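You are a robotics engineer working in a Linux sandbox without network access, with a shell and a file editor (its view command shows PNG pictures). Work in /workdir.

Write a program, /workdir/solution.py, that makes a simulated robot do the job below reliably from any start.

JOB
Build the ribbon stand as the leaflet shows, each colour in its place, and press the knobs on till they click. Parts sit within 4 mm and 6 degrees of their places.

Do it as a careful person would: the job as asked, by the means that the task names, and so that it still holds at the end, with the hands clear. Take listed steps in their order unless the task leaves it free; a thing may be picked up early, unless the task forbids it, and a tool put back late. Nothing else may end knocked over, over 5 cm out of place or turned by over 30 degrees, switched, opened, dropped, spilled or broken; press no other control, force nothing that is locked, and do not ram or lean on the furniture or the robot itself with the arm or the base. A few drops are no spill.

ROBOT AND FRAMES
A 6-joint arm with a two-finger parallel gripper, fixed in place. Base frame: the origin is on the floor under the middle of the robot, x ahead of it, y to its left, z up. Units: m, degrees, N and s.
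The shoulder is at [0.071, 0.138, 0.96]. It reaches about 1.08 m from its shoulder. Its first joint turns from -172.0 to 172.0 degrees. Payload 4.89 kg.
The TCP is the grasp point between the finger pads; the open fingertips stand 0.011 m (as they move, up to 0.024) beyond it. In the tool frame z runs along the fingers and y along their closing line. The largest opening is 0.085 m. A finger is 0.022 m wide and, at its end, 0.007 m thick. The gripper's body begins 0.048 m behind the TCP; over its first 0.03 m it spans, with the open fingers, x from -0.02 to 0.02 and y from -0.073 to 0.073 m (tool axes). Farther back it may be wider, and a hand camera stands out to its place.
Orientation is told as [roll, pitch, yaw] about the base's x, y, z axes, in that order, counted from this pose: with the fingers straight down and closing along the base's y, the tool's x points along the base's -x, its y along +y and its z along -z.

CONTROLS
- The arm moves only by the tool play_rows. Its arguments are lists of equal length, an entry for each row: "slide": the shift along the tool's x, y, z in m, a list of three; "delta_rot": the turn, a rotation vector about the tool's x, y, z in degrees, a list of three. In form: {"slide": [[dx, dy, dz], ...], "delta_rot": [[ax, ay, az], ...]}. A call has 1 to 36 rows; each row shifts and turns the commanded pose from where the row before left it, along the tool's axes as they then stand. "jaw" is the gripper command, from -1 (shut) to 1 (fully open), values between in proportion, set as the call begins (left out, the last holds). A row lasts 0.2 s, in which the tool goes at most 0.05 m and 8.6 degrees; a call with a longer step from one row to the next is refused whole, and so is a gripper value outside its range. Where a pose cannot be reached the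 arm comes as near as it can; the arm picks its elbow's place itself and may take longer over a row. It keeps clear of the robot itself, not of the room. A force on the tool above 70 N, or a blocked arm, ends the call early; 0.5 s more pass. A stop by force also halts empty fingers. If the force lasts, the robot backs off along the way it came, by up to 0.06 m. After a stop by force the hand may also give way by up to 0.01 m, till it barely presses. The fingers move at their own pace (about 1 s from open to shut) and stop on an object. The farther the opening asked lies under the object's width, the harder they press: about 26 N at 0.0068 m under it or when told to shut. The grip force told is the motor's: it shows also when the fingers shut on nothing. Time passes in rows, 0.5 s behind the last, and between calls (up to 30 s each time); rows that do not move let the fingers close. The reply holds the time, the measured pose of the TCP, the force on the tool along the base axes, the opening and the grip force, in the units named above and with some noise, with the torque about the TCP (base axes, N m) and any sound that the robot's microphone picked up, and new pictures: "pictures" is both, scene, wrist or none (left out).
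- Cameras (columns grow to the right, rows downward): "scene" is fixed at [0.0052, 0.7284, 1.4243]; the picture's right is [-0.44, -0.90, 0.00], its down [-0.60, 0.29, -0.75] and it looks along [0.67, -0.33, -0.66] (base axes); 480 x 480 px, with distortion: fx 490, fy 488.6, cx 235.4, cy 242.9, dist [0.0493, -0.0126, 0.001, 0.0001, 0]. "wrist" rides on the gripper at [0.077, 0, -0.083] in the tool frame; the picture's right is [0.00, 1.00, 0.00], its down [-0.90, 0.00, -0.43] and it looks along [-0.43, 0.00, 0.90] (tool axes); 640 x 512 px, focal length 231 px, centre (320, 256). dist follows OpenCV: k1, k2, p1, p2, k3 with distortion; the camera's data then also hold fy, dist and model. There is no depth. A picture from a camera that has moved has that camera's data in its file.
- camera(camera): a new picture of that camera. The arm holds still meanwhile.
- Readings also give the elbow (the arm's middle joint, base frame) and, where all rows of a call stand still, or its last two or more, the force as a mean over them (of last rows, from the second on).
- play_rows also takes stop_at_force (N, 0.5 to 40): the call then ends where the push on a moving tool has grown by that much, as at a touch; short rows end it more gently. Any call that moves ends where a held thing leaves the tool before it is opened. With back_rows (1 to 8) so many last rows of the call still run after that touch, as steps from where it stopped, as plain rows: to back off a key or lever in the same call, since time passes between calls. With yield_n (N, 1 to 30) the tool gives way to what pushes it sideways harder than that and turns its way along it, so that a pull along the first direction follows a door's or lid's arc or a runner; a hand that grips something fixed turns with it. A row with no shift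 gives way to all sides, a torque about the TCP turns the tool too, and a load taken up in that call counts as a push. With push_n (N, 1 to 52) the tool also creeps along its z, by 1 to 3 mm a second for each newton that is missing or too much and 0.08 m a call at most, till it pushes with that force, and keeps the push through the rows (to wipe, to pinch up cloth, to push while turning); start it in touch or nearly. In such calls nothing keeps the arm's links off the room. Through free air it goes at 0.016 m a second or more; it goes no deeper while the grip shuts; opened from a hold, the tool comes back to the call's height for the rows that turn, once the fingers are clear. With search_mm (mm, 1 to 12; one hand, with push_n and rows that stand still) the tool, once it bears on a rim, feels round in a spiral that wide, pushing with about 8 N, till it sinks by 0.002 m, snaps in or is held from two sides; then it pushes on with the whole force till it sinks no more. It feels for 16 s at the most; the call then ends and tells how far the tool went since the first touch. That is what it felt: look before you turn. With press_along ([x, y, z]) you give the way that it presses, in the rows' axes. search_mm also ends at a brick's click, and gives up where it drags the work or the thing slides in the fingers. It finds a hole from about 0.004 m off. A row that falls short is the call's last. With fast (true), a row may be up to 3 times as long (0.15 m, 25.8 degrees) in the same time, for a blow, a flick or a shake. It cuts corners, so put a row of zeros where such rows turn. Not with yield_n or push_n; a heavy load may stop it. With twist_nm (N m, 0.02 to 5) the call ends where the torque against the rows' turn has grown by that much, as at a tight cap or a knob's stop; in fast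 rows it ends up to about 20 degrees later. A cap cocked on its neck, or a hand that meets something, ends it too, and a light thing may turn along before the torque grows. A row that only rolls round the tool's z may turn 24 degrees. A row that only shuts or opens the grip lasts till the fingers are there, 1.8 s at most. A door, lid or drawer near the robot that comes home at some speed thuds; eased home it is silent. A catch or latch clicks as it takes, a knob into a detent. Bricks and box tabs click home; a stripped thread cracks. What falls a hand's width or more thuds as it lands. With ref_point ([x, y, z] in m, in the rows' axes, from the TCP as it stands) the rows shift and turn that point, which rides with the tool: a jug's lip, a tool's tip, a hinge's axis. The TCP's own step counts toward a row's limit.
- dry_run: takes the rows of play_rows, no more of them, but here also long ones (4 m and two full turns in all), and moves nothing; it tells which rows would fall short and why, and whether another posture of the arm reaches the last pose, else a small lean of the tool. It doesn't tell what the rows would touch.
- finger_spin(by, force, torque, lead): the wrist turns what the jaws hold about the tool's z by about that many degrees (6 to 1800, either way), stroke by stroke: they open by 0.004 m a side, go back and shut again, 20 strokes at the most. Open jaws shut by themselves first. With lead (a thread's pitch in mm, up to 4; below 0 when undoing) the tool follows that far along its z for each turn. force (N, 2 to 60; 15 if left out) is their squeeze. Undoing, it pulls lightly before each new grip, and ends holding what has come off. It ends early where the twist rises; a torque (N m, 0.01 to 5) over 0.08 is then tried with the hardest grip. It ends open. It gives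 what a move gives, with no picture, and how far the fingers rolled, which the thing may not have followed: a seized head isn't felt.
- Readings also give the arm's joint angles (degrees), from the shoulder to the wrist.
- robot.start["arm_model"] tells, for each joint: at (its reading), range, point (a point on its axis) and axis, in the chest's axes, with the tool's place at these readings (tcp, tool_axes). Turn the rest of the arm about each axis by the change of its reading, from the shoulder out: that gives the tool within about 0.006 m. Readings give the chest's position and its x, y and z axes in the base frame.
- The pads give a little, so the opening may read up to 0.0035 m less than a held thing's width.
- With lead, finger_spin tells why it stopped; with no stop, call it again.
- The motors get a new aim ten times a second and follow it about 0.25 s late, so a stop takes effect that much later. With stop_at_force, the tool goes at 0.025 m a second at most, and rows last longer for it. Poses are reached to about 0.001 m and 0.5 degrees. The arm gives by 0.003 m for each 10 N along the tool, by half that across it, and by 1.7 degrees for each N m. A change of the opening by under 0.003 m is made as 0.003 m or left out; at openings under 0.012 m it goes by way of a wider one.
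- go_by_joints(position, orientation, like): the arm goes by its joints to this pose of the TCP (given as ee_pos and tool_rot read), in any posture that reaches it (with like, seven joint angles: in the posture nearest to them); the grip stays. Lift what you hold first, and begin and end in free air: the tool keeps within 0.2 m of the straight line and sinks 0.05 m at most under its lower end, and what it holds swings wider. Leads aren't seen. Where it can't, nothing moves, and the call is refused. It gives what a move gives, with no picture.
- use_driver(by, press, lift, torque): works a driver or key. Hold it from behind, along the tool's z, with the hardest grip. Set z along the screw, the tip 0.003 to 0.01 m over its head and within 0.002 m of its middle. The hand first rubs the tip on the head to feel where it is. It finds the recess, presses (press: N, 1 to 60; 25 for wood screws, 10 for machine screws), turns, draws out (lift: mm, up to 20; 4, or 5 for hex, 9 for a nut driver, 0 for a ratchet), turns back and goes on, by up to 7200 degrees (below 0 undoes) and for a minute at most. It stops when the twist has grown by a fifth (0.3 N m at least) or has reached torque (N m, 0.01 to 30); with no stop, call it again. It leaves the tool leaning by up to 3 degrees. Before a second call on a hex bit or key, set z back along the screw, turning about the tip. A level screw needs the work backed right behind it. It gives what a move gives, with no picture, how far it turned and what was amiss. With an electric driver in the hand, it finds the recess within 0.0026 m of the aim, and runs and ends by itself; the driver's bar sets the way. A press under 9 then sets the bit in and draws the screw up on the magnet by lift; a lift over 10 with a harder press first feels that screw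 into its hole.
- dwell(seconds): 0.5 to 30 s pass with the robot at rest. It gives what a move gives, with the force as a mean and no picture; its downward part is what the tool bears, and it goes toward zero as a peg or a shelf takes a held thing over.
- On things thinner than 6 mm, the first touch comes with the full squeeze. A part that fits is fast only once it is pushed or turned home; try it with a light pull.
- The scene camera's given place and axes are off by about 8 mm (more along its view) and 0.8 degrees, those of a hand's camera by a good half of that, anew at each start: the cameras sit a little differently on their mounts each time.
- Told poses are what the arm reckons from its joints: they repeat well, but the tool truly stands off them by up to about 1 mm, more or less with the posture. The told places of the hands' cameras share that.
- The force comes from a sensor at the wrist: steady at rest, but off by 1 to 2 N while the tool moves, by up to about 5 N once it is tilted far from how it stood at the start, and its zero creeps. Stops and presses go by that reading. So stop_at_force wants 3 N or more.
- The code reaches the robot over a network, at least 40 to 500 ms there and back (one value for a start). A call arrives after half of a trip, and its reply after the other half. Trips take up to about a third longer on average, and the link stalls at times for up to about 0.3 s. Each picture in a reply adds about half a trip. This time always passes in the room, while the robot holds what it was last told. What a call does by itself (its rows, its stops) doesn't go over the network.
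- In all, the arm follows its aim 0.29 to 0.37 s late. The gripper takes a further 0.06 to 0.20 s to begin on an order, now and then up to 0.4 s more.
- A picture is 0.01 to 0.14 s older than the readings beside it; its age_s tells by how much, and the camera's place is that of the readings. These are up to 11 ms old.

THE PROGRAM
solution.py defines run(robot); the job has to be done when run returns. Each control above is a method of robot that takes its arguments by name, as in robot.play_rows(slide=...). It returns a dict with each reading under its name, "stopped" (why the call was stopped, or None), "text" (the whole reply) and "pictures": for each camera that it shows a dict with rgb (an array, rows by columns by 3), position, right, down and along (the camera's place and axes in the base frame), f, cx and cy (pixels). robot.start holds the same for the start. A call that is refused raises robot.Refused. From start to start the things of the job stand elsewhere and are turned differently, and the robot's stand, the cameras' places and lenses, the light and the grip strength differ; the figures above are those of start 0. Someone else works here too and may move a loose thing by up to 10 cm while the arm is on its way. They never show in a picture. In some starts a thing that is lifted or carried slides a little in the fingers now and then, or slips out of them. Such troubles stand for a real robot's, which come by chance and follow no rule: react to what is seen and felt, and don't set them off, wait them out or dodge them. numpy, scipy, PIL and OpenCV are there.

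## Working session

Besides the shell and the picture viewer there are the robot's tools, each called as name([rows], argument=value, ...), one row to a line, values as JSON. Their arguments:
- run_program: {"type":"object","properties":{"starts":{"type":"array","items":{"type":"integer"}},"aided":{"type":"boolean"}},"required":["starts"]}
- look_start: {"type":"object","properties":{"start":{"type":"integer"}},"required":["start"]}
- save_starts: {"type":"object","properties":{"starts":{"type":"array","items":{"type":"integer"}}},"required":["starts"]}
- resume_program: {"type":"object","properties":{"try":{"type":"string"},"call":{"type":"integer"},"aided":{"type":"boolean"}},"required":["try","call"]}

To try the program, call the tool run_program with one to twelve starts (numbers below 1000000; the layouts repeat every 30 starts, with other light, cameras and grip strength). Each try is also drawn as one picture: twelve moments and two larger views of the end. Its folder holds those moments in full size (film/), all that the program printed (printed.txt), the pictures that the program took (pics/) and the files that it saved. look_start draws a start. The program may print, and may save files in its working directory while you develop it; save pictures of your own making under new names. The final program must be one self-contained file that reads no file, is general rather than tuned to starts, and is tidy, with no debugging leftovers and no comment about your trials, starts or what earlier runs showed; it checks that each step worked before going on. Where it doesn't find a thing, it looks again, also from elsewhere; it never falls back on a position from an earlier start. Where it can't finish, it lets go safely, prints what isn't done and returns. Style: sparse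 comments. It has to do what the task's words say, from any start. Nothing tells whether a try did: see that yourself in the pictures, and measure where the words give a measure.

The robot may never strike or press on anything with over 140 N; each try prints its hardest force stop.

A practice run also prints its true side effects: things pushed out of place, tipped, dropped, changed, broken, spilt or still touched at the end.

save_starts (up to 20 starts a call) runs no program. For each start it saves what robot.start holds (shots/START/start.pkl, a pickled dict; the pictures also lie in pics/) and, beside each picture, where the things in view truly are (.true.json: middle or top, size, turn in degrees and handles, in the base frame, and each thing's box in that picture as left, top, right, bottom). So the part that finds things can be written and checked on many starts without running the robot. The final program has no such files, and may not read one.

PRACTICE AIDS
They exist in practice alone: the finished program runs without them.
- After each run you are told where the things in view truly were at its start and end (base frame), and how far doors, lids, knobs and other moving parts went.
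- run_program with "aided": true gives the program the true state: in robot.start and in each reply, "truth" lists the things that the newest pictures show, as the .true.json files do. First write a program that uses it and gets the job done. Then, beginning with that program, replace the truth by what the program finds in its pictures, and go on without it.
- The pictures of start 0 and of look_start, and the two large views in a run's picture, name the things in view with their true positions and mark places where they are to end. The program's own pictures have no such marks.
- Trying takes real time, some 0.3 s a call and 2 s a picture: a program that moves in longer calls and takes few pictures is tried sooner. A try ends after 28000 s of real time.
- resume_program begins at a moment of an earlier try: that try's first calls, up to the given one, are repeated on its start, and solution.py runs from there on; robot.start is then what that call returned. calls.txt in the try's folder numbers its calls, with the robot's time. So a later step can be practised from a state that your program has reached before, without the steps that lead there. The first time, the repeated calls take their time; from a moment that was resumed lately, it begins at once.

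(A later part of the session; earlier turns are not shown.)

```bash
cd /workdir && cat src/h_build.py; cat tail.py drop.py
```

```text
GAP = 0.014
LEANS = (0, 6, -6, 12, -12, 18, -18, 25, -25, -32, -40, -48, -56)
STEEP_LEANS = (32, 40, 48, 56)
ALL_LEANS = tuple(range(-180, 180, 15)) + (-124, 124)
ASIDES = (0, -0.005, 0.005)
ATTEMPTS = 16


def grasp_pose(kind, pose, lean, along, aside, table):
    """Where the hand takes a part across its y axis: leaning from the part's z axis, moved along the part
    and to one side of the pads. The hold is made shallower where the fingers would meet the table."""
    if kind is SPINDLE:
        contact, depth = (0, 0, 0.075 + along), 0.018
    elif kind is RAIL:
        contact, depth = (along, 0, 0.005), 0.0055
    elif kind is KNOB:
        contact, depth = (0, 0, 0.016), 0.012
    else:
        contact, depth = (0, 0, kind.height - 0.009), 0.35 * kind.height + 0.001
    R, contact = pose.R @ hand_axes(0, lean), pose(contact)
    tip = contact + depth * R[:, 2] + aside * R[:, 0]
    floors = [(UP, table)] + [(pose.R[:, 2], pose.R[:, 2] @ pose.p)] * (kind.round and abs(lean) < 60)
    for normal, floor in floors:
        corner = tip - 0.011 * np.tanh(6 * R[:, 0] @ normal) * R[:, 0]
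        lowest = tip @ normal - 0.011 * abs(R[:, 0] @ normal) - (kind.width / 2 + GAP) * abs(R[:, 1] @ normal)
        share = max(0, floor + 0.0015 - lowest) / max((contact - corner) @ normal, 1e-4)
        if share > 0.8:
            return None
        tip = tip + share * (contact - corner)
    return Pose(tip - fingertip(kind.width) * R[:, 2], R)


def much_alike(tool, other):
    return norm(tool.p - other.p) < 0.015 and np.abs(np.diag(tool.R.T @ other.R)).min() > 0.9


def release_height(seat, hold):
    """How low a part can be brought: a spool only till its spindle's tip nears the palm."""
    run = (PALM - hold.p[2]) / hold.R[2, 2]
    if seat.kind not in SPOOLS or abs(hold(run * UP)[0]) > 0.031:
        return seat.pose.p[2]
    return max(seat.pose.p[2], TIP + 0.004 - run)


def resting_lean(kind, hold):
    """The lean of the hand that lays a held part down best, and how awkwardly the part then lies."""
    hand, options = hand_spheres(round(1000 * kind.width)), []
    for lean in range(-56, 41, 2):
        up = hand_axes(0, lean)[2]
        if (hold(kind.surface) @ up).min() - (hand[:, :3] @ up - hand[:, 3] * 1.1).min() < 0.007:
            tilt = np.degrees(np.arccos(np.clip(up @ hold.R[:, 2], -1, 1)))
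            awkward = {SPINDLE: abs(tilt - 90), KNOB: min(2 * tilt, 50 + abs(tilt - 85))}.get(kind, 90 - abs(tilt - 90))
            options.append((awkward + 0.1 * abs(lean), lean))
    return min(options, default=(200, 0))[::-1]


class Builder:
    def __init__(self, robot):
        self.arm = Arm(robot)
        self.bench = Bench(self.arm, robot.start["pictures"]["scene"])
        self.scout = Scout(self.bench)
        self.pressed = set()
        self.failed_grasps = []
        self.misses = 0
        self.gape = WIDE

    def placing(self, seat, hold, start):
        """The seat, turned about its axis as suits the hand best with this hold, or None."""
        arm, bench, kind = self.arm, self.bench, seat.kind
        below = [part for part in bench.parts if part.seat and (part.kind is RAIL or part.seat.pose.p[0] == seat.pose.p[0])]
        obstacles = bench.obstacles(below + [bench.base])
        everything = bench.obstacles()
        roll, options = arm.kinematics.solve(start)[1], []
        for spin in range(0, 360, 10 if kind.round else 180):
            turned = Pose(seat.pose.p, turn([0, 0, spin]))
            tool = bench.base.pose * turned.at_height(release_height(seat, hold)) * hold.inv()
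            if arm.reaches(tool) and arm.reaches(bench.base.pose * turned.at_height(seat.mouth + 0.035) * hold.inv()):
                room = bench.room(obstacles, tool, kind.width + GAP)
                if room > 0.003 and everything.clearance(tool([CAMERA[:3]]), CAMERA[3]) > 0.003:
                    across = abs(tool.R[:, 1] @ bench.base.pose.R[:, 0])
                    new_roll = arm.kinematics.solve(tool)[1]
                    options.append(((abs(new_roll - roll) + abs(new_roll)) / 150 - 2 * across - 200 * min(room, 0.015), turned))
        return min(options, key=lambda option: option[0])[1] if options else None

    def grasps(self, part, attitude, leans, alongs, asides, gap):
        """Free grasps of a part in this attitude, as (cost, the part's pose turned to match, tool pose)."""
        arm, bench, kind = self.arm, self.bench, part.kind
        obstacles, everything = bench.obstacles([part], sunk=0.012), bench.obstacles([part])
        upright = attitude[2, 2] > 0.99
        flips = (0, 180) if kind in SPOOLS and not upright else (0,)
        for flip, spin in itertools.product(flips, range(0, 360, 10 if kind.round else 180)):
            pose = kind.centred(part.pose(kind.middle), attitude @ turn([flip, 0, 0]) @ turn([0, 0, spin]))
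            if abs(pose.R[2, 1]) > (0.2 if kind.round else 0.6):
                continue
            for lean, along, aside in itertools.product(leans, alongs.get(kind, (0,)), asides):
                tool = grasp_pose(kind, pose, lean, along, aside, bench.table)
                if tool and tool.R[2, 2] < -0.5 and arm.reaches(tool) and arm.reaches(tool.shifted(0.075 * UP)):
                    room = bench.room(obstacles, tool, kind.width + gap)
                    if (room > 0.0015 and bench.room(everything, tool, kind.width) > 0.0005
                            and bench.room(obstacles, tool.shifted(0.04 * UP), kind.width + gap) > 0.0015):
                        cost = abs(lean) / 8 + abs(arm.kinematics.solve(tool)[1]) / 100 - 400 * min(room, 0.012)
                        cost += 30 * abs(pose.R[2, 1]) + 60 * abs(along) + 300 * abs(aside)
                        cost += 12 * (not upright) * (1 + tool.R[2, 2])
                        cost += 8 * sum(much_alike(tool, other) for other in self.failed_grasps)
                        yield cost, pose, tool

    def grasp_for_seat(self, part, seat):
        """A hold from which the part can be put on its seat, or None."""
        alongs = {SPINDLE: (0, -0.022, 0.01), RAIL: (0, -0.04, 0.04)}
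        for *choice, gap in ((LEANS, {}, (0,), GAP), (LEANS + STEEP_LEANS, alongs, ASIDES, GAP / 2)):
            options = []
            for cost, pose, tool in self.grasps(part, part.pose.R, *choice, gap):
                drop = release_height(seat, tool.inv() * pose) - seat.pose.p[2]
                options.append((cost + 400 * max(0, drop - 0.003), pose, tool))
            tried = []
            for _, pose, tool in sorted(options, key=lambda option: option[0]):
                hold = tool.inv() * pose
                if all(hold.gap(other)[1] > 2 for other in tried):
                    if self.placing(seat, hold, tool):
                        part.pose, self.gape = pose, part.kind.width + gap
                        return hold
                    tried.append(hold)
        return None

    def grasp_for_table(self, part):
        """A hold from which the part can be laid down better, or None. A knob can be taken like a ball."""
        kind, options = part.kind, []
        alongs = {SPINDLE: (-0.022, 0, -0.045, 0.012, -0.066), RAIL: (0, -0.05, 0.05, -0.1, 0.1)}
        for cost, pose, tool in self.grasps(part, part.pose.R, ALL_LEANS, alongs, ASIDES, GAP / 2):
            options.append((cost, tool.inv() * part.pose))
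        if kind is KNOB:
            for cost, pose, tool in self.grasps(part, np.eye(3), LEANS[::2], {}, ASIDES, GAP):
                options.append((cost + 25, tool.inv() * part.pose))
        self.gape = kind.width + GAP / 2
        return min(options, key=lambda option: option[0] + resting_lean(kind, option[1])[1] / 2)[1] if options else None

    def nudge(self, part):
        """Draws a part that cannot be gripped towards open space, with the shut fingertips on top of it.
        A rail that stands on edge is drawn by its leading side, so that it falls flat."""
        arm, bench = self.arm, self.bench
        surface, obstacles = part.pose(part.kind.surface), bench.obstacles([part], sunk=1)
        top = surface[surface[:, 2] > surface[:, 2].max() - 0.002].mean(0)
        rolls = part.kind.round and abs(part.pose.R[2, 2]) < 0.95
        on_edge = part.kind is RAIL and abs(part.pose.R[2, 1]) > 0.9
        options = []
        for way in heading(part.pose.R[:, 2]) + np.arange(0, 360, 180 if on_edge else 15):
            drag = (0.013 if rolls else 0.025) * level(way)
            gain = np.mean([obstacles.clearance(half + drag) for half in np.array_split(surface, 2)])
            for swing, lean, aside in itertools.product(range(0, 360, 90), (0, -15), ASIDES):
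                R = hand_axes(way + swing, lean)
                lead = on_edge * (0.007 if swing % 180 else 0.011) * level(way)
                tool = Pose(top + lead + aside * R[:, 0] - fingertip(0) * R[:, 2], R)
                stages = [tool, tool.shifted(drag), tool.shifted(0.03 * UP)]
                room = min(bench.room(obstacles, stage, 0) for stage in stages)
                if room > 0.001 and all(map(arm.reaches, stages)):
                    options.append((gain + min(room, 0.004) - 0.2 * abs(aside) + lean / 1e4, tool, drag))
        if not options:
            raise Setback(f"the {part.kind.name} cannot be reached")
        _, tool, drag = max(options, key=lambda option: option[0])
        self.gape = 0
        arm.grip(0)
        bench.travel(tool.shifted(0.03 * UP))
        unloaded, part.pose = arm.support, None
        if arm.shift(-0.035 * UP, 0.002, stop_at_force=4):
            arm.shift(drag, 0.002, push_n=4, press_along=(-UP @ arm.pose.R).tolist())
            arm.ease_off(unloaded)

    def take(self, part, hold):
        arm, bench, scout, kind = self.arm, self.bench, self.scout, part.kind
        above = (part.pose * hold.inv()).shifted((0.075 if kind is SPINDLE else 0.06) * UP)
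        if bench.room(bench.obstacles(), above, WIDE) > 0.004:
            bench.travel(above, WIDE)
        else:
            arm.grip(self.gape)
            bench.travel(above)
        if scout.track(part, [arm.look()]) < REFUTED:
            part.pose = None
            raise Setback(f"the {kind.name} is not where it was")
        grasp = part.pose * hold.inv()
        if arm.pose.gap(grasp)[1] > 2:
            arm.move(Pose(arm.pose.p, grasp.R))
        if arm.shift(grasp.p - arm.pose.p, opening=self.gape, stop_at_force=6, pictures="wrist"):
            if arm.pose.p[2] - grasp.p[2] > 0.003:
                self.failed_grasps.append(grasp)
                raise Setback(f"the fingers met something on the way to the {kind.name}")
        if scout.track(part, [arm.look()]) < REFUTED or (arm.pose * hold).gap(part.pose)[0] > 0.005:
            part.pose = None
            raise Setback(f"the {kind.name} is not between the fingers")
        bench.held, bench.hold, self.misses = part, arm.pose.inv() * part.pose, 0
        arm.grip(0)
        if arm.opening < kind.width - 0.006:
            self.failed_grasps.append(grasp)
        bench.check_grip()
        rise = 0.045 if kind is SPINDLE else 0.03
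        if any(other.seat and norm((other.pose.p - part.pose.p)[:2]) < kind.length / 2 for other in bench.parts):
            rise = max(rise, bench.table + TIP + 0.015 - part.pose(kind.surface)[:, 2].min())
        arm.shift(rise * UP, 0.012, pictures="wrist")
        bench.check_grip()

    def pick(self, seat):
        bench = self.bench
        part = min(bench.loose(seat.kind), key=lambda part: norm(part.pose.p - bench.base.pose.p) if part.pose else 9)
        if not part.pose:
            self.scout.search_bench(part)
        hold = self.grasp_for_seat(part, seat)
        if hold:
            self.take(part, hold)
            self.scout.measure_hold(self.arm.look())
            return
        hold = self.grasp_for_table(part)
        if hold:
            self.take(part, hold)
            self.put_down()
        else:
            self.nudge(part)
        raise Setback(f"the {part.kind.name} lies awkwardly")

    def resting_place(self, part, hold):
        """A tool pose that lays the held part on open table, where it can be taken up again."""
        arm, bench, kind = self.arm, self.bench, part.kind
        others, lean = bench.obstacles([part], sunk=1), resting_lean(kind, hold)[0]
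        spots = sorted(bench.table_spots, key=lambda spot: 0.1 * norm(spot - bench.table_spots.mean(0))
                       - min(others.clearance(spot[None]), 0.12))
        options = []
        for spot, yaw in itertools.product(spots[:60:2], range(0, 360, 20)):
            pose = kind.centred(spot, hand_axes(yaw, lean) @ hold.R)
            pose = pose.shifted((bench.table - pose(kind.surface)[:, 2].min()) * UP)
            tools = [pose * hold.inv()]
            if abs(pose.R[2, 2]) < 0.7:
                R = hand_axes(heading(-pose.R[:, 2]), -45)
                tools.append(Pose(pose(1.3 * kind.middle) - 0.012 * R[:, 2], R))
            if all(arm.reaches(tool, 2) and arm.reaches(tool.shifted(0.075 * UP), 2) for tool in tools):
                room = min(others.clearance(pose(kind.surface)), *[bench.room(others, tool, self.gape) for tool in tools])
                if room > 0.005:
                    options.append((min(room, 0.06) - abs(arm.kinematics.solve(tools[0])[1]) / 2e4, tools[0]))
        return max(options, key=lambda option: option[0])[1] if options else None

    def put_down(self):
        arm, bench = self.arm, self.bench
        part, tool = bench.held, self.resting_place(bench.held, bench.hold)
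        if tool:
            bench.travel(tool.shifted(0.04 * UP))
        unloaded = arm.support
        height = (arm.pose * bench.hold)(part.kind.surface)[:, 2].min() - bench.table
        arm.shift(-(height + 0.004) * UP, 0.003, stop_at_force=4)
        arm.ease_off(unloaded)
        arm.grip(self.gape)
        bench.held = part.pose = None

    def line_up(self, seat):
        """Brings the held part above its seat; returns the seat, turned as the part is."""
        arm, bench, scout = self.arm, self.bench, self.scout
        height = seat.mouth + (0.03 if seat.kind is RAIL else 0.02)
        for _ in range(4):
            turned = self.placing(seat, bench.hold, arm.pose) if self.misses < 2 else None
            if not turned:
                self.put_down()
                raise Setback(f"the {seat.kind.name} needs another grip")
            bench.travel(bench.base.pose * turned.at_height(height) * bench.hold.inv())
            view = arm.look()
            scout.measure_hold(view)
            if scout.track_base([view]) < REFUTED:
                raise Setback("the base is not where it was")
            goal = bench.base.pose * turned.at_height(height) * bench.hold.inv()
            distance, angle = arm.pose.gap(goal)
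            if distance < 0.008 and angle < 1.5:
                if seat.kind is RAIL:
                    arm.square_up(goal)
                return turned
        raise Setback(f"the {seat.kind.name} could not be lined up")

    def lower(self, seat, turned):
        """Lowers the held part on to its seat, feeling for the hole where it bears on a rim."""
        arm, bench, scout, kind = self.arm, self.bench, self.scout, seat.kind

        def way_to(height):
            return bench.base.pose(turned.at_height(height).p) - arm.pose(bench.hold.p)

        def is_down():
            if self.has_clicked(seat):
                return True
            bench.check_grip()
            view = arm.look()
            if scout.track_base([view]) < REFUTED:
                raise Setback("the base is not where it was")
            slack = 0.005 if kind is KNOB else 0.003
            if -way_to(low)[2] > slack:
                scout.measure_hold(view)
            return -way_to(release_height(seat, bench.hold))[2] < slack

        low = release_height(seat, bench.hold)
        arm.shift(way_to(seat.mouth + 0.006), stop_at_force=6)
        bench.check_grip()
        arm.shift(way_to(low - 0.0025), 0.004, stop_at_force=6, pictures="wrist")
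        for search in (0, 4, 6):
            if is_down():
                return
            if search:
                arm.press(10, search_mm=search)
            if not self.has_clicked(seat):
                arm.shift(way_to(low - 0.0025) * UP, 0.004, stop_at_force=6, pictures="wrist")
        if not is_down():
            self.misses += 1
            raise Setback(f"the {kind.name} did not go down")

    def place(self, seat):
        arm, bench, scout, kind, part = self.arm, self.bench, self.scout, seat.kind, self.bench.held
        turned = self.line_up(seat)
        self.gape, unloaded = kind.width + GAP, arm.support
        self.lower(seat, turned)
        if kind is KNOB:
            arm.press(26)
        arm.ease_off(unloaded)
        arm.grip(self.gape)
        bench.held = part.pose = None
        self.withdraw()
        views = [arm.look()]
        if scout.track_base(views) < REFUTED or not scout.on_seat(part, seat, views, REFUTED):
            raise Setback(f"the {kind.name} was not seen in its place")
        part.seat, part.pose = seat, bench.base.pose * seat.pose

    def has_clicked(self, seat):
        if seat.kind is KNOB and self.arm.clicks:
            self.pressed.add(seat)
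        self.arm.clicks = 0
        return seat in self.pressed

    def press_knob(self, seat):
        """Presses a knob that sits on its spindle but has not clicked, with the shut fingertips."""
        arm, bench = self.arm, self.bench
        for R in (hand_axes(0, lean) for lean in (0, -12, -25)):
            touch = Pose((KNOB.height + 0.007 * abs(R[2, 0])) * UP - fingertip(0) * R[:, 2], R)
            turned = self.placing(seat, touch.inv(), arm.pose)
            if turned:
                break
        else:
            raise Setback("the knob cannot be reached")
        home = bench.base.pose * turned * touch
        bench.travel(home.shifted(0.025 * UP), 0.0)
        arm.grip(0)
        unloaded = arm.support
        if arm.shift(-0.029 * UP, 0.004, stop_at_force=5):
            arm.press(34, rows=12)
            if arm.support - unloaded > 26 and abs(arm.pose.p[2] - home.p[2]) < 0.001:
                self.pressed.add(seat)
            arm.ease_off(unloaded)
        self.withdraw()
        if not self.has_clicked(seat):
            raise Setback("the knob did not click")

    def withdraw(self):
        """Goes straight up till the hand and what it holds are clear, or as far as the arm reaches."""
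        arm, bench = self.arm, self.bench
        lowest = (arm.pose * bench.hold)(bench.held.kind.surface)[:, 2].min() if bench.held else arm.pose.p[2] - 0.04
        rise = bench.table + (0.05 if bench.held and bench.held.kind is SPINDLE else TIP + 0.025) - lowest
        while rise > 0 and not arm.reaches(arm.pose.shifted(rise * UP)):
            rise -= 0.005
        if rise > 0:
            guard = {"stop_at_force": 25} if bench.held else {}
            arm.move(arm.pose.shifted(rise * UP), stride=0.025, pictures="wrist", **guard)
            bench.check_grip()

    def recover(self):
        if not self.bench.held and self.arm.opening < self.gape - 0.004:
            self.arm.grip(self.gape)
        self.withdraw()
        self.scout.review(self.arm.pose.p)

    def is_done(self, seat):
        return seat not in self.bench.open_seats() and (seat.kind is not KNOB or self.has_clicked(seat))

    def fill(self, seat):
        self.arm.clicks = 0
        for attempt in range(ATTEMPTS):
            try:
                if attempt:
                    self.recover()
                if seat in self.bench.open_seats():
                    if not self.bench.held:
                        self.pick(seat)
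                    self.place(seat)
                if not self.is_done(seat):
                    self.press_knob(seat)
                return
            except Setback:
                if attempt == ATTEMPTS - 1:
                    raise

    def build(self):
        self.scout.survey()
        for seat in SEATS:
            self.fill(seat)

    def stand_clear(self):
        if self.bench.held:
            self.withdraw()
            self.put_down()
        self.withdraw()
        self.scout.overview(STATIONS[1:2])


def run(robot):
    builder = Builder(robot)
    for stage in (builder.build, builder.stand_clear):
        try:
            stage()
        except Exception as trouble:
            print(f"Stopped: {trouble}.")
    missing = [seat.name for seat in SEATS if not builder.is_done(seat)]
    print("Not done: " + ", ".join(missing) if missing else "The ribbon stand is built.")


# ---- development harness ----
import pickle as _pk, traceback as _tb, time as _time, sys as _sys
_run = run
_out = []
def _log(*a):
    _out.append(' '.join(str(np.round(x, 4)) if isinstance(x, (float, np.ndarray)) else str(x) for x in a))
def _ps(p):
    return None if p is None else f"{(p.p*1e3).round(1)} z{p.R[:,2].round(3)} yaw{heading(p.R[:,0]):.1f}"
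class _Spy:
    def __init__(s, robot):
        s._r = robot; s.start = robot.start; s.Refused = robot.Refused; s.log = [robot.start]; s.n = 0
    def __getattr__(s, name):
        def call(**kw):
            r = getattr(s._r, name)(**kw); r2 = dict(r); r2['call'] = (name, kw); s.log.append(r2)
            known = ('t:', 'ee_pos', 'tool_rot', 'wrist_force', 'mean force', 'moment', 'gripper_w', 'finger_f', 'joint', 'elbow', 'chest', 'stops so far', 'picture')
            extra = ' | '.join(l for l in r['text'].split('\n') if l and not l.startswith(known))
            if 'wrist' in r.get('pictures', {}):
                s.n += 1
            if name == 'camera':
                _log(f"  #{len(s.log)-1} PIC {s.n}", extra[:200])
            else:
                o = {k: (round(v, 2) if isinstance(v, float) else v) for k, v in kw.items() if k not in ('slide', 'delta_rot', 'press_along')}
                _log(f"  #{len(s.log)-1} t{r['t']} n{len(kw.get('slide', []))}", o or '', r['ee_pos'], r['tool_rot'], 'F', r.get('mean force', r['wrist_force']), 'w', r['gripper_width'], extra[:260])
            return r
        return call
_fit = fit
def fit(shape, views, pose, *a, **k):
    r = _fit(shape, views, pose, *a, **k)
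    who = _sys._getframe(1).f_code.co_name
    if not who.startswith(('find_', '<', 'identify')):
        _log('    fit', who, round(r[1], 2), 'moved', ((r[0].p - pose.p) * 1e3).round(1), turn_vector(r[0].R @ pose.R.T).round(1), '->', _ps(r[0]))
    return r
def _wrap(cls, name):
    f = getattr(cls, name)
    def g(self, *a, **k):
        _log(name.upper(), *[(x.kind.name, _ps(x.pose)) if isinstance(x, Part) else x.name if isinstance(x, Kind) else _ps(x) if isinstance(x, Pose) else '' for x in a])
        return f(self, *a, **k)
    setattr(cls, name, g)
for _c in (Builder, Scout):
    for _n in ('pick', 'place', 'identify', 'find_label', 'search', 'search_bench', 'put_down', 'recover', 'inspect', 'find_base', 'press_knob', 'nudge', 'stand_clear'):
        if _n in vars(_c): _wrap(_c, _n)
def _after(cls, name, say):
    f = getattr(cls, name)
    def g(self, *a, **k):
        r = f(self, *a, **k); _log('    ' + name, '=>', *say(self, r, *a)); return r
    setattr(cls, name, g)
_after(Scout, 'identify', lambda s, r, *a: [r, s.bench.table, s.arm.mount.error.p, 'missing', [p.kind.name for p in s.bench.parts + [s.bench.base] if not p.pose], list(s.bench.fixtures)])
_after(Scout, 'on_seat', lambda s, r, *a: [r])
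_after(Scout, 'search', lambda s, r, p, *a: [r, _ps(p.pose), _tr(s.arm, p)])
_after(Scout, 'clouds', lambda s, r, *a: [[((c.mean(0) * 1e3).round().tolist(), len(c)) for c in r[:5]]])
_after(Scout, 'measure_hold', lambda s, r, *a: [_ps(s.bench.hold), _tr(s.arm, s.bench.held, s.arm.pose * s.bench.hold)])
_after(Builder, 'grasp_for_seat', lambda s, r, *a: [_ps(r), s.gape])
_after(Builder, 'grasp_for_table', lambda s, r, *a: [_ps(r), s.gape])
_after(Builder, 'resting_place', lambda s, r, *a: [_ps(r)])
def _tr(arm, part, pose=None):
    pose = pose or part.pose
    T = [t for t in arm.reply.get('truth', []) if t['name'].replace(' ribbon', '') == part.kind.name]
    if not pose: return [(t['centre'], t['tilt']) for t in T]
    if not T: return ''
    c = pose(part.kind.middle); t = min(T, key=lambda t: norm(t['centre'] - c))
    return f"ERR {((c - t['centre']) * 1e3).round(1)} tilt {np.degrees(np.arccos(min(1, pose.R[2, 2]))):.0f}/{t['tilt']}"
_ff = find_fallen
def find_fallen(*a):
    r = _ff(*a); _log('    find_fallen', round(r[1], 2), _ps(r[0])); return r
def _si(self, *a):
    _log('SETBACK', *a); self.args = a
Setback.__init__ = _si
_b0 = Builder.build
def _b1(self):
    try: _b0(self)
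    except Setback: raise
    except Exception:
        _log(_tb.format_exc()); print('CRASH', _tb.format_exc()[-300:]); raise
Builder.build = _b1
def run(robot):
    np.set_printoptions(suppress=True, linewidth=200)
    spy = _Spy(robot); t0 = _time.process_time()
    try:
        _run(spy)
    except Exception:
        _log(_tb.format_exc()); print('CRASH', _tb.format_exc()[-300:])
    spy.camera(camera='wrist'); spy.camera(camera='scene')
    print('setbacks', len([l for l in _out if l.startswith('SETBACK')]), 'cpu', round(_time.process_time() - t0))
    open('trace.txt', 'w').write('\n'.join(_out))
    _pk.dump(spy.log, open('log.pkl', 'wb'))

# ---- deliberate drops (development only) ----
_drop = {'seat': None, 'plan': None}
_fill = Builder.fill
def _fill2(self, seat):
    if _drop['plan'] is None:
        rng = np.random.default_rng(int(abs(self.arm.robot.start['pictures']['scene']['rgb'].astype(float).sum())))
        _drop['plan'] = {int(k): rng.uniform(0.15, 0.98) for k in (rng.integers(0, 3), rng.integers(3, 10), rng.integers(11, 13), 13)}
        if rng.uniform() < 0.8: _drop['plan'][10] = rng.uniform(0.15, 0.98)
        print({k: round(v, 2) for k, v in _drop['plan'].items()})
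    _drop['share'] = _drop['plan'].get(SEATS.index(seat))
    return _fill(self, seat)
Builder.fill = _fill2
_travel = Bench.travel
def _travel2(self, goal, opening=None):
    if self.held and _drop.get('share'):
        arm = self.arm
        poses = arm.steps([arm.pose, *self.route(goal, arm.opening)], 0.035)
        k = max(1, int(len(poses) * _drop['share']) - 1); _drop['share'] = None
        _log('DROP', self.held.kind.name, k, len(poses))
        arm.play(poses[:k]); arm.play(poses[k:k + 3], opening=min(0.085, self.held.kind.width + 0.006)); arm.stay(3); arm.opening = 0
        self.check_grip()
    return _travel(self, goal, opening)
Bench.travel = _travel2

_pick = Builder.pick
def _pick2(self, seat):
    b = self.bench; P = lambda p: None if p is None else (p.p, p.R)
    for part in b.loose(seat.kind):
        if part.pose and part.pose.R[2, 2] < 0.999:
            st = dict(start=b.arm.robot.start, table=b.table, base=P(b.base.pose), spots=b.table_spots, arm=P(b.arm.pose), opening=b.arm.opening,
                      parts=[(P(p.pose), SEATS.index(p.seat) if p.seat else None) for p in b.parts], fixtures={k: (P(p), s) for k, (p, s) in b.fixtures.items()})
            _pk.dump((st, b.parts.index(part), SEATS.index(seat)), open('case.pkl', 'wb'))
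    return _pick(self, seat)
Builder.pick = _pick2
```

```bash
cd /workdir && ls; cat tr.sh; ls -d */013_* | head -20
```

```text
c2.py
case.py
cases
check.py
dev.py
drop.py
e1.py
e10.py
e11.py
e12.py
e13.py
e14.py
e15.py
e15a.txt
e15b.txt
e16.py
e17.py
e18.py
e2.py
e3.py
e4.py
e5.py
e6.py
e7.py
e8.py
e9.py
ed.py
forces.py
holds.py
m0.txt
m1.txt
mk.sh
mock.py
mont.py
near.py
old
p1.py
p2.py
p3.py
p4.py
p5.py
pics
replay.py
rp.py
runs
shots
solution.py
src
start0
story.py
t1.py
t2.py
tail.py
tr.sh
v
sed -e "s/'pictures': 'wrist'/pic/; s/'stop_at_force'/saf/; s/stopped in row \([0-9]*\): the force on the tool changed.*/TOUCH\1/; s/; the commanded pose.*//" runs/$1/trace.txt | cut -c1-${2:-170}
runs/013_start30
runs/013_start38
runs/013_start39
runs/013_start43
runs/013_start44
runs/013_start49
runs/013_start50
runs/013_start51
runs/013_start53
runs/013_start59
runs/013_start60
runs/013_start81
```

View /workdir/start0/pics/000_scene.png

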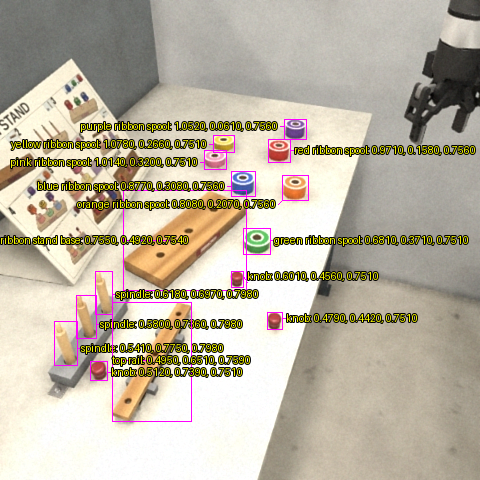

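```bash
cd /workdir && for r in 013_start39 013_start53; do echo == $r; sh tr.sh $r 200 | awk '/SETBACK/{c=26} c>0{print; c--}' | grep -v "fit track" | cut -c1-210 | head -60; done
```

```text
== 013_start39
SETBACK the pink spool is not where it was
RECOVER
  #101 t365.6 n8 {pic} [0.7728, 0.443, 0.9264] [0.1, -0.1, 19.9] F [-0.85, 0.67, 0.0] w 0.0853 
  #102 t370.6 n20 {pic, 'jaw': 1.0} [0.7607, 0.4831, 0.9407] [0.0, -10.1, -73.0] F [-0.67, 0.81, 0.12] w 0.0853 
  #103 t376.1 n23 {pic, 'jaw': 1.0} [0.7371, 0.4212, 0.9396] [-0.1, -10.0, 31.9] F [-0.42, 0.38, -0.34] w 0.0853 
  #104 t381.6 n23 {pic, 'jaw': 1.0} [0.8027, 0.4146, 0.9404] [-0.1, -9.9, 136.7] F [-0.44, 0.27, 0.49] w 0.0853 
    fit on_seat 0.02 moved [0. 0. 0.] [0. 0. 0.] -> [508.4 535.4 813. ] z[0. 0. 1.] yaw51.4
    on_seat => False
SEARCH ('pink spool', None)   
    clouds => [([728.0, 525.0, 763.0], 306)]
    find_fallen 0.92 [728.1 526.1 741. ] z[0. 0. 1.] yaw0.0
    search => True [728.1 526.1 741. ] z[0. 0. 1.] yaw0.0 
    fit on_seat 0.5 moved [0. 0. 0.] [0. 0. 0.] -> [453.5 466.6 851. ] z[0. 0. 1.] yaw51.4
    on_seat => False
    fit on_seat 0.07 moved [0. 0. 0.] [0. 0. 0.] -> [508.4 535.4 851. ] z[0. 0. 1.] yaw51.4
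    on_seat => False
    fit on_seat 0.09 moved [0. 0. 0.] [0. 0. 0.] -> [563.3 604.1 851. ] z[0. 0. 1.] yaw51.4
    on_seat => False
SEARCH ('knob', None)   
    clouds => []
    search => False None []
PICK 
    grasp_for_seat => [ 0.   0.  24.1] z[ 0.  0. -1.] yaw180.0 0.07
  #105 t390.6 n27 {pic, 'jaw': 1.0} [0.7284, 0.5262, 0.8253] [-0.1, 0.2, 30.4] F [0.06, 0.68, 0.36] w 0.0853 
== 013_start53
SETBACK the yellow spool is not in the fingers
RECOVER
  #80 t295.0 n4 {'jaw': 0.65} [0.7876, 0.3886, 0.817] [0.2, 0.0, 19.6] F [-0.24, -0.84, -0.23] w 0.0708 
  #81 t297.6 n8 {pic} [0.7877, 0.3891, 0.9246] [0.2, 0.0, 19.6] F [-0.04, -0.93, -0.03] w 0.0708 
  #82 t303.0 n21 {pic, 'jaw': 1.0} [0.7785, 0.4292, 0.9389] [-0.5, -10.1, -76.7] F [-0.15, -0.93, 0.06] w 0.0851 
  #83 t308.9 n23 {pic, 'jaw': 1.0} [0.751, 0.3698, 0.9381] [-0.2, -10.2, 28.0] F [0.82, -0.8, 0.09] w 0.0851 
  #84 t314.7 n23 {pic, 'jaw': 1.0} [0.8168, 0.3585, 0.9392] [0.0, -10.0, 133.2] F [0.55, -1.15, 0.76] w 0.0851 
    fit on_seat 0.08 moved [ 0.2  0.1 -0.5] [ 0.   0.1 -0. ] -> [569.9 506.7 789.4] z[ 0.002 -0.     1.   ] yaw-44.9
    on_seat => False
SEARCH ('yellow spool', None)   
    clouds => [([752.0, 364.0, 759.0], 497)]
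    find_fallen 0.93 [750.5 362.6 739.8] z[0. 0. 1.] yaw0.0
    search => True [750.5 362.6 739.8] z[0. 0. 1.] yaw0.0 
PICK 
    grasp_for_seat => [ 0.   0.  24.1] z[ 0.  0. -1.] yaw-180.0 0.07
  #85 t323.7 n26 {pic, 'jaw': 1.0} [0.7507, 0.3631, 0.8238] [0.2, -0.2, 20.0] F [0.22, -0.86, -0.28] w 0.0851 
  #86 t327.7 n14 {saf: 6, pic, 'jaw': 0.65} [0.7501, 0.3626, 0.7637] [0.2, -0.2, 20.0] F [0.65, -1.18, 0.52] w 0.0704 
  #87 t330.3 n4 {'jaw': -1.0} [0.7501, 0.3625, 0.7638] [0.2, -0.3, 20.0] F [0.43, -1.28, 0.79] w 0.0548 
  #88 t332.4 n5 {pic} [0.7499, 0.3625, 0.7938] [0.2, -0.2, 20.0] F [-0.37, -1.05, -0.87] w 0.0548 
    measure_hold => [-0.2  0.1 23.9] z[-0.004  0.003 -1.   ] yaw-180.0 
PLACE 
  #89 t337.8 n20 {pic} [0.5703, 0.5068, 0.9034] [0.1, -0.1, 5.0] F [0.32, -1.5, -0.34] w 0.0548 
SETBACK the top rail is not in the fingers
RECOVER
  #117 t431.1 n4 {'jaw': -0.06} [0.4072, 0.5757, 0.8571] [0.0, 0.2, 134.9] F [-0.67, -0.36, 0.32] w 0.04 
  #118 t433.2 n6 {pic} [0.4072, 0.5758, 0.9246] [0.0, 0.2, 134.9] F [-0.14, -1.1, -0.11] w 0.04 
  #119 t441.5 n35 {pic, 'jaw': 1.0} [0.3791, 0.6055, 0.9391] [0.0, -9.8, -46.0] F [-0.32, -1.0, -0.79] w 0.0847 
  #120 t447.5 n24 {pic, 'jaw': 1.0} [0.3852, 0.5399, 0.9383] [-0.3, -10.1, 58.7] F [0.17, -1.13, 0.38] w 0.0847 
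  #121 t453.4 n23 {pic, 'jaw': 1.0} [0.4473, 0.5649, 0.9386] [-0.2, -10.1, 164.0] F [-0.48, -1.05, 0.27] w 0.0847 
    fit on_seat 0.1 moved [-0.1 -0.2 -1.5] [-0.6 -0.6 -0.7] -> [569.5 506.2 838.4] z[-0.01  0.01  1.  ] yaw-45.5
    on_seat => False
SEARCH ('top rail', None)   
    clouds => [([358.0, 609.0, 764.0], 3513), ([440.0, 878.0, 850.0], 1301)]
    find_fallen 0.94 [352.7 614.6 755.7] z[-0.227 -0.092  0.97 ] yaw143.9
    search => True [352.7 614.6 755.7] z[-0.227 -0.092  0.97 ] yaw143.9 
    fit on_seat 0.04 moved [ 0.5 -0.3  0.1] [0. 0. 0.] -> [507.7 568.2 850. ] z[0. 0. 1.] yaw-44.9
    on_seat => False
    fit on_seat 0.05 moved [-0.2 -0.6 -0.3] [0. 0. 0.] -> [569.4 505.8 849.6] z[0. 0. 1.] yaw-44.9
    on_seat => False
    fit on_seat 0.02 moved [0. 0. 0.] [0. 0. 0.] -> [631.9 444.3 849.8] z[0. 0. 1.] yaw-44.9
    on_seat => False
SEARCH ('knob', None)   
    clouds => []
    search => False None []
PICK 
    grasp_for_seat => [ 0.   0.  23.3] z[-0.  0. -1.] yaw-180.0 0.04
```

```bash
cd /workdir && ls shots | head -40 | tr '\n' ' '; ls v | tr '\n' ' ' | cut -c1-1500; ls runs/013_start39 runs/013_start39/pics | head -20
```

```text
0 1 10 11 12 13 14 15 16 17 18 19 2 20 21 22 23 24 25 26 27 28 29 3 4 5 6 7 8 9 008_start0.png 008_start15.png 008_start6.png a.png a0.png a1.png b.png m0.png m12.png m6.png 
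runs/013_start39:
calls.txt
film
film.png
log.pkl
pics
printed.txt
solution.py
trace.txt

runs/013_start39/pics:
000_scene.json
000_scene.png
000_wrist.json
000_wrist.png
001_wrist.json
001_wrist.png
002_wrist.json
002_wrist.png
004_wrist.json
```

```bash
cd /workdir && for r in 013_start30 013_start38 013_start39 013_start43 013_start44 013_start49 013_start50 013_start51 013_start53 013_start59 013_start60 013_start81; do echo -n "$r: "; grep "identify =>" runs/$r/trace.txt | sed 's/.*=> //; s/\[[-0-9. e]*\]//; s/\[.leaflet.*//' | tr '\n' '|'; echo; done; for r in 013_start39 013_start53; do echo == $r; sh tr.sh $r 200 | awk '/SEARCH_BENCH/{c=16} c>0{print; c--}' | cut -c1-210 ; done
```

```text
013_start30: True 0.74  missing [] |True 0.7403  missing [] |
013_start38: True 0.7399  missing [] |True 0.7402  missing [] |
013_start39: False 0.74  missing ['knob'] |False 0.7409  missing ['knob'] |False 0.741  missing ['knob'] |
013_start43: True 0.74  missing [] |True 0.7399  missing [] |
013_start44: True 0.7399  missing [] |True 0.7398  missing [] |
013_start49: True 0.7399  missing [] |True 0.7402  missing [] |
013_start50: True 0.7399  missing [] |True 0.7403  missing [] |
013_start51: True 0.74  missing [] |True 0.7398  missing [] |
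013_start53: True 0.7401  missing [] |True 0.7398  missing [] |
013_start59: True 0.7399  missing [] |True 0.7401  missing [] |
013_start60: False 0.7402  missing ['pink spool'] |False 0.7405  missing ['pink spool'] |True 0.7404  missing [] |
013_start81: True 0.7399  missing [] |True 0.7399  missing [] |
== 013_start39
SEARCH_BENCH ('knob', None)
  #146 t505.9 n20 {pic, 'jaw': 1.0} [0.6327, 0.1758, 1.0711] [0.2, -10.2, 16.8] F [0.07, 0.47, 0.61] w 0.0853 
  #147 t508.6 n9 {pic, 'jaw': 1.0} [0.5102, 0.3653, 1.0701] [-0.4, -9.9, 39.3] F [-0.59, 0.67, 0.43] w 0.0853 
  #148 t511.5 n10 {pic, 'jaw': 1.0} [0.3226, 0.5392, 1.0721] [0.1, -10.2, 64.0] F [-0.2, 0.47, 0.57] w 0.0853 
  #149 t513.8 n7 {pic, 'jaw': 1.0} [0.4513, 0.6041, 1.0715] [0.1, -28.0, 57.0] F [0.01, 0.22, -0.18] w 0.0853 
  #150 t517.0 n11 {pic, 'jaw': 1.0} [0.6559, 0.4031, 1.0705] [-0.1, -28.1, 34.1] F [0.33, 0.27, -0.62] w 0.0853 
SEARCH ('knob', None)   
    clouds => [([409.0, 823.0, 760.0], 73)]
    find_fallen 0.96 [409.5 825.6 741. ] z[0. 0. 1.] yaw0.0
  #151 t524.2 n28 {pic, 'jaw': 1.0} [0.4268, 0.8152, 0.8268] [-0.1, -9.7, -23.2] F [0.09, 0.88, -0.09] w 0.0853 
  #152 t529.7 n23 {pic, 'jaw': 1.0} [0.4166, 0.8397, 0.8265] [-0.2, -9.9, 67.1] F [0.19, -0.21, 0.15] w 0.0853 
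  #153 t535.3 n23 {pic, 'jaw': 1.0} [0.3922, 0.8296, 0.8265] [0.0, -10.1, 157.1] F [-0.05, 0.2, 0.79] w 0.0853 
    clouds => [([411.0, 825.0, 756.0], 95)]
    find_fallen 0.92 [409.5 825.1 741. ] z[0. 0. 1.] yaw0.0
    search => True [409.5 825.1 741. ] z[0. 0. 1.] yaw0.0 
    grasp_for_seat => [ 0.  0. 28.] z[ 0.  0. -1.] yaw-180.0 0.038
== 013_start53
SEARCH_BENCH ('knob', None)
  #154 t554.6 n11 {pic, 'jaw': 1.0} [0.6068, 0.2473, 1.0692] [0.0, -10.2, 24.2] F [0.0, -1.53, -0.22] w 0.0851 
  #155 t557.6 n9 {pic, 'jaw': 1.0} [0.4594, 0.4194, 1.0701] [0.1, -9.8, 46.4] F [-0.21, -0.69, -0.06] w 0.0851 
  #156 t560.9 n10 {pic, 'jaw': 1.0} [0.2512, 0.568, 1.0692] [-0.3, -10.1, 71.5] F [-0.42, -1.06, 0.19] w 0.0851 
  #157 t563.5 n7 {pic, 'jaw': 1.0} [0.3722, 0.6494, 1.0698] [0.1, -28.0, 64.5] F [0.33, -1.16, 0.42] w 0.0851 
  #158 t567.0 n11 {pic, 'jaw': 1.0} [0.5998, 0.4737, 1.0691] [0.1, -28.0, 41.1] F [0.5, -1.55, -0.28] w 0.0851 
SEARCH ('knob', None)   
    clouds => [([401.0, 562.0, 757.0], 63)]
    find_fallen 0.97 [401.4 562.4 739.8] z[0. 0. 1.] yaw0.0
  #159 t574.1 n26 {pic, 'jaw': 1.0} [0.4168, 0.5527, 0.823] [-0.1, -10.0, -31.4] F [0.15, -0.5, -0.43] w 0.0851 
  #160 t580.4 n25 {pic, 'jaw': 1.0} [0.4045, 0.5657, 0.8503] [-0.1, -10.0, 58.8] F [0.3, -0.54, -0.35] w 0.0851 
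  #161 t586.8 n26 {pic, 'jaw': 1.0} [0.3962, 0.5633, 0.8488] [0.1, -10.0, 163.7] F [0.13, -0.23, 0.08] w 0.0851 
    clouds => [([401.0, 561.0, 755.0], 112)]
    find_fallen 0.91 [401.  562.5 739.8] z[0. 0. 1.] yaw0.0
    search => True [401.  562.5 739.8] z[0. 0. 1.] yaw0.0 
    grasp_for_seat => [ 0.  0. 28.] z[ 0.  0. -1.] yaw-180.0 0.038
```

```bash
cd /workdir && cat rp.py | head -50; cat replay.py | head -40; sh tr.sh 013_start39 150 | head -30
```

```text
"""Replays the first N calls of a run with the current solution.py; prints the trace."""
import sys,pickle,numpy as np
np.set_printoptions(suppress=True, linewidth=200)
class End(BaseException): pass
run,N=sys.argv[1],int(sys.argv[2])
L=pickle.load(open(f'runs/{run}/log.pkl','rb'))[:N+1]; G={}; exec(compile(open('solution.py').read(),'s','exec'),G)
class R:
    start=L[0]; k=0; Refused=KeyError
    def play_rows(s,**kw):
        s.k+=1
        if s.k>N: raise End
        G['_log'](f'  #{s.k}'); return L[s.k]
try: G['_run'](R())
except End: pass
print('\n'.join(G['_out']))
"""Replays a run with its own solution.py and saves the bench at each failed plan_grasp."""
import sys,pickle,os,numpy as np
class End(BaseException): pass
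def state(b):
    P=lambda p:None if p is None else (p.p,p.R)
    return dict(start={k:v for k,v in b.arm.robot.start.items()},table=b.table,base=P(b.base.pose),spots=b.table_spots,arm=P(b.arm.pose),opening=b.arm.opening,
      parts=[(P(p.pose),G['SEATS'].index(p.seat) if p.seat else None) for p in b.parts],fixtures={k:(P(p),s) for k,(p,s) in b.fixtures.items()})
for run in sys.argv[1:]:
    L=pickle.load(open(f'runs/{run}/log.pkl','rb')); G={}; exec(compile(open(f'runs/{run}/solution.py').read(),'s','exec'),G)
    class R:
        start=L[0]; k=0; Refused=KeyError
        def play_rows(s,**kw): s.k+=1; return L[s.k]
    f=G['Builder'].plan_grasp
    def g(self,part,seat):
        try: return f(self,part,seat)
        except G['Setback']:
            pickle.dump((state(self.bench),self.bench.parts.index(part),G['SEATS'].index(seat)),open(f'cases/{run}.pkl','wb')); raise End
    G['Builder'].plan_grasp=g
    try: G['_run'](R())
    except End: print(run,'saved')
    del L
  #1 t2.7 n10 {pic, 'jaw': 1.0} [0.6331, 0.1756, 1.0702] [0.2, -9.9, 16.9] F [-0.55, 0.36, 0.09] w 0.0853 
  #2 t5.5 n9 {pic, 'jaw': 1.0} [0.5105, 0.365, 1.0695] [-0.3, -10.1, 39.2] F [0.34, 0.07, 0.14] w 0.0853 
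  #3 t8.3 n10 {pic, 'jaw': 1.0} [0.3223, 0.5399, 1.07] [0.0, -10.1, 63.9] F [-0.1, -0.5, 0.27] w 0.0853 
  #4 t10.6 n7 {pic, 'jaw': 1.0} [0.4519, 0.6041, 1.0692] [0.0, -27.9, 57.2] F [0.3, -0.58, -0.47] w 0.0853 
  #5 t13.7 n11 {pic, 'jaw': 1.0} [0.6565, 0.403, 1.07] [0.2, -28.0, 33.9] F [-0.17, -0.38, -1.35] w 0.0853 
IDENTIFY  
    identify => False 0.74 [-0.0018 -0.0011 -0.0022] missing ['knob'] ['leaflet', 'rest', 'rack']
  #6 t22.4 n28 {pic, 'jaw': 1.0} [0.642, 0.226, 0.9097] [0.2, -0.1, -108.7] F [-0.57, -0.14, 0.67] w 0.0853 
  #7 t26.7 n17 {pic, 'jaw': 1.0} [0.643, 0.2262, 0.8606] [0.0, 0.1, -28.8] F [-0.16, -0.31, 0.4] w 0.0853 
  #8 t30.8 n16 {pic, 'jaw': 1.0} [0.5798, 0.2135, 0.8755] [-0.1, -24.8, 11.0] F [-0.6, 0.24, -0.66] w 0.0853 
  #9 t34.9 n16 {pic, 'jaw': 1.0} [0.6747, 0.2669, 0.8813] [0.1, 19.9, 51.2] F [0.1, 1.44, 1.93] w 0.0853 
  #10 t40.3 n22 {pic, 'jaw': 1.0} [0.6432, 0.2259, 0.8904] [0.0, 0.0, 131.3] F [-0.12, 0.2, -0.36] w 0.0853 
IDENTIFY  
    identify => False 0.7409 [-0.0021  0.0008 -0.0023] missing ['knob'] ['leaflet', 'rest', 'rack']
  #11 t48.5 n24 {pic, 'jaw': 1.0} [0.8296, 0.123, 1.0711] [0.0, -12.3, 9.4] F [-1.01, -0.05, -0.46] w 0.0853 
  #12 t51.4 n10 {pic, 'jaw': 1.0} [0.6483, 0.3003, 1.0718] [0.2, 12.3, 27.0] F [-0.09, 0.71, 0.61] w 0.0853 
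  #13 t54.3 n10 {pic, 'jaw': 1.0} [0.4751, 0.5137, 1.0696] [-0.3, 12.0, 50.7] F [-0.33, 0.42, 0.53] w 0.0853 
  #14 t57.5 n11 {pic, 'jaw': 1.0} [0.2866, 0.7451, 1.072] [0.3, -11.9, 73.0] F [-0.32, 0.07, -0.29] w 0.0853 
IDENTIFY  
    identify => False 0.741 [-0.0021  0.0007 -0.0025] missing ['knob'] ['leaflet', 'rest', 'rack']
FIND_LABEL 
  #15 t66.8 n24 {pic, 'jaw': 1.0} [0.4519, 0.5835, 0.851] [0.0, -10.2, -38.4] F [-0.71, 1.24, -0.07] w 0.0853 
  #16 t75.0 n36 {pic, 'jaw': 1.0} [0.5598, 0.4933, 0.9039] [1.6, -9.0, 131.0] F [0.2, 0.8, -0.2] w 0.0853 
  #17 t77.3 n7 {pic, 'jaw': 1.0} [0.5664, 0.4883, 0.8501] [-0.1, -10.0, 141.1] F [0.06, -0.02, -0.12] w 0.0853 
PICK 
    grasp_for_seat => [ 0.   0.  81.3] z[ 0.  0. -1.] yaw180.0 0.03
  #18 t84.3 n23 {pic, 'jaw': 1.0} [0.4427, 0.7315, 0.8979] [-0.2, -0.1, 80.0] F [0.35, 0.65, -0.07] w 0.0853 
    fit track 0.75 moved [-0.3 -0.1 -0. ] [ 0.  0. -0.] -> [442.8 731.5 741. ] z[ 0.001 -0.     1.   ] yaw80.0
  #19 t88.8 n18 {saf: 6, pic, 'jaw': -0.29} [0.4429, 0.7316, 0.8225] [-0.2, -0.1, 80.0] F [-0.1, 0.17, -0.02] w 0.0304 
    fit track 0.88 moved [0.5 0.5 0. ] [-0.1 -0.1 -0. ] -> [443.3 732.  741. ] z[-0.001  0.002  1.   ] yaw80.0
```

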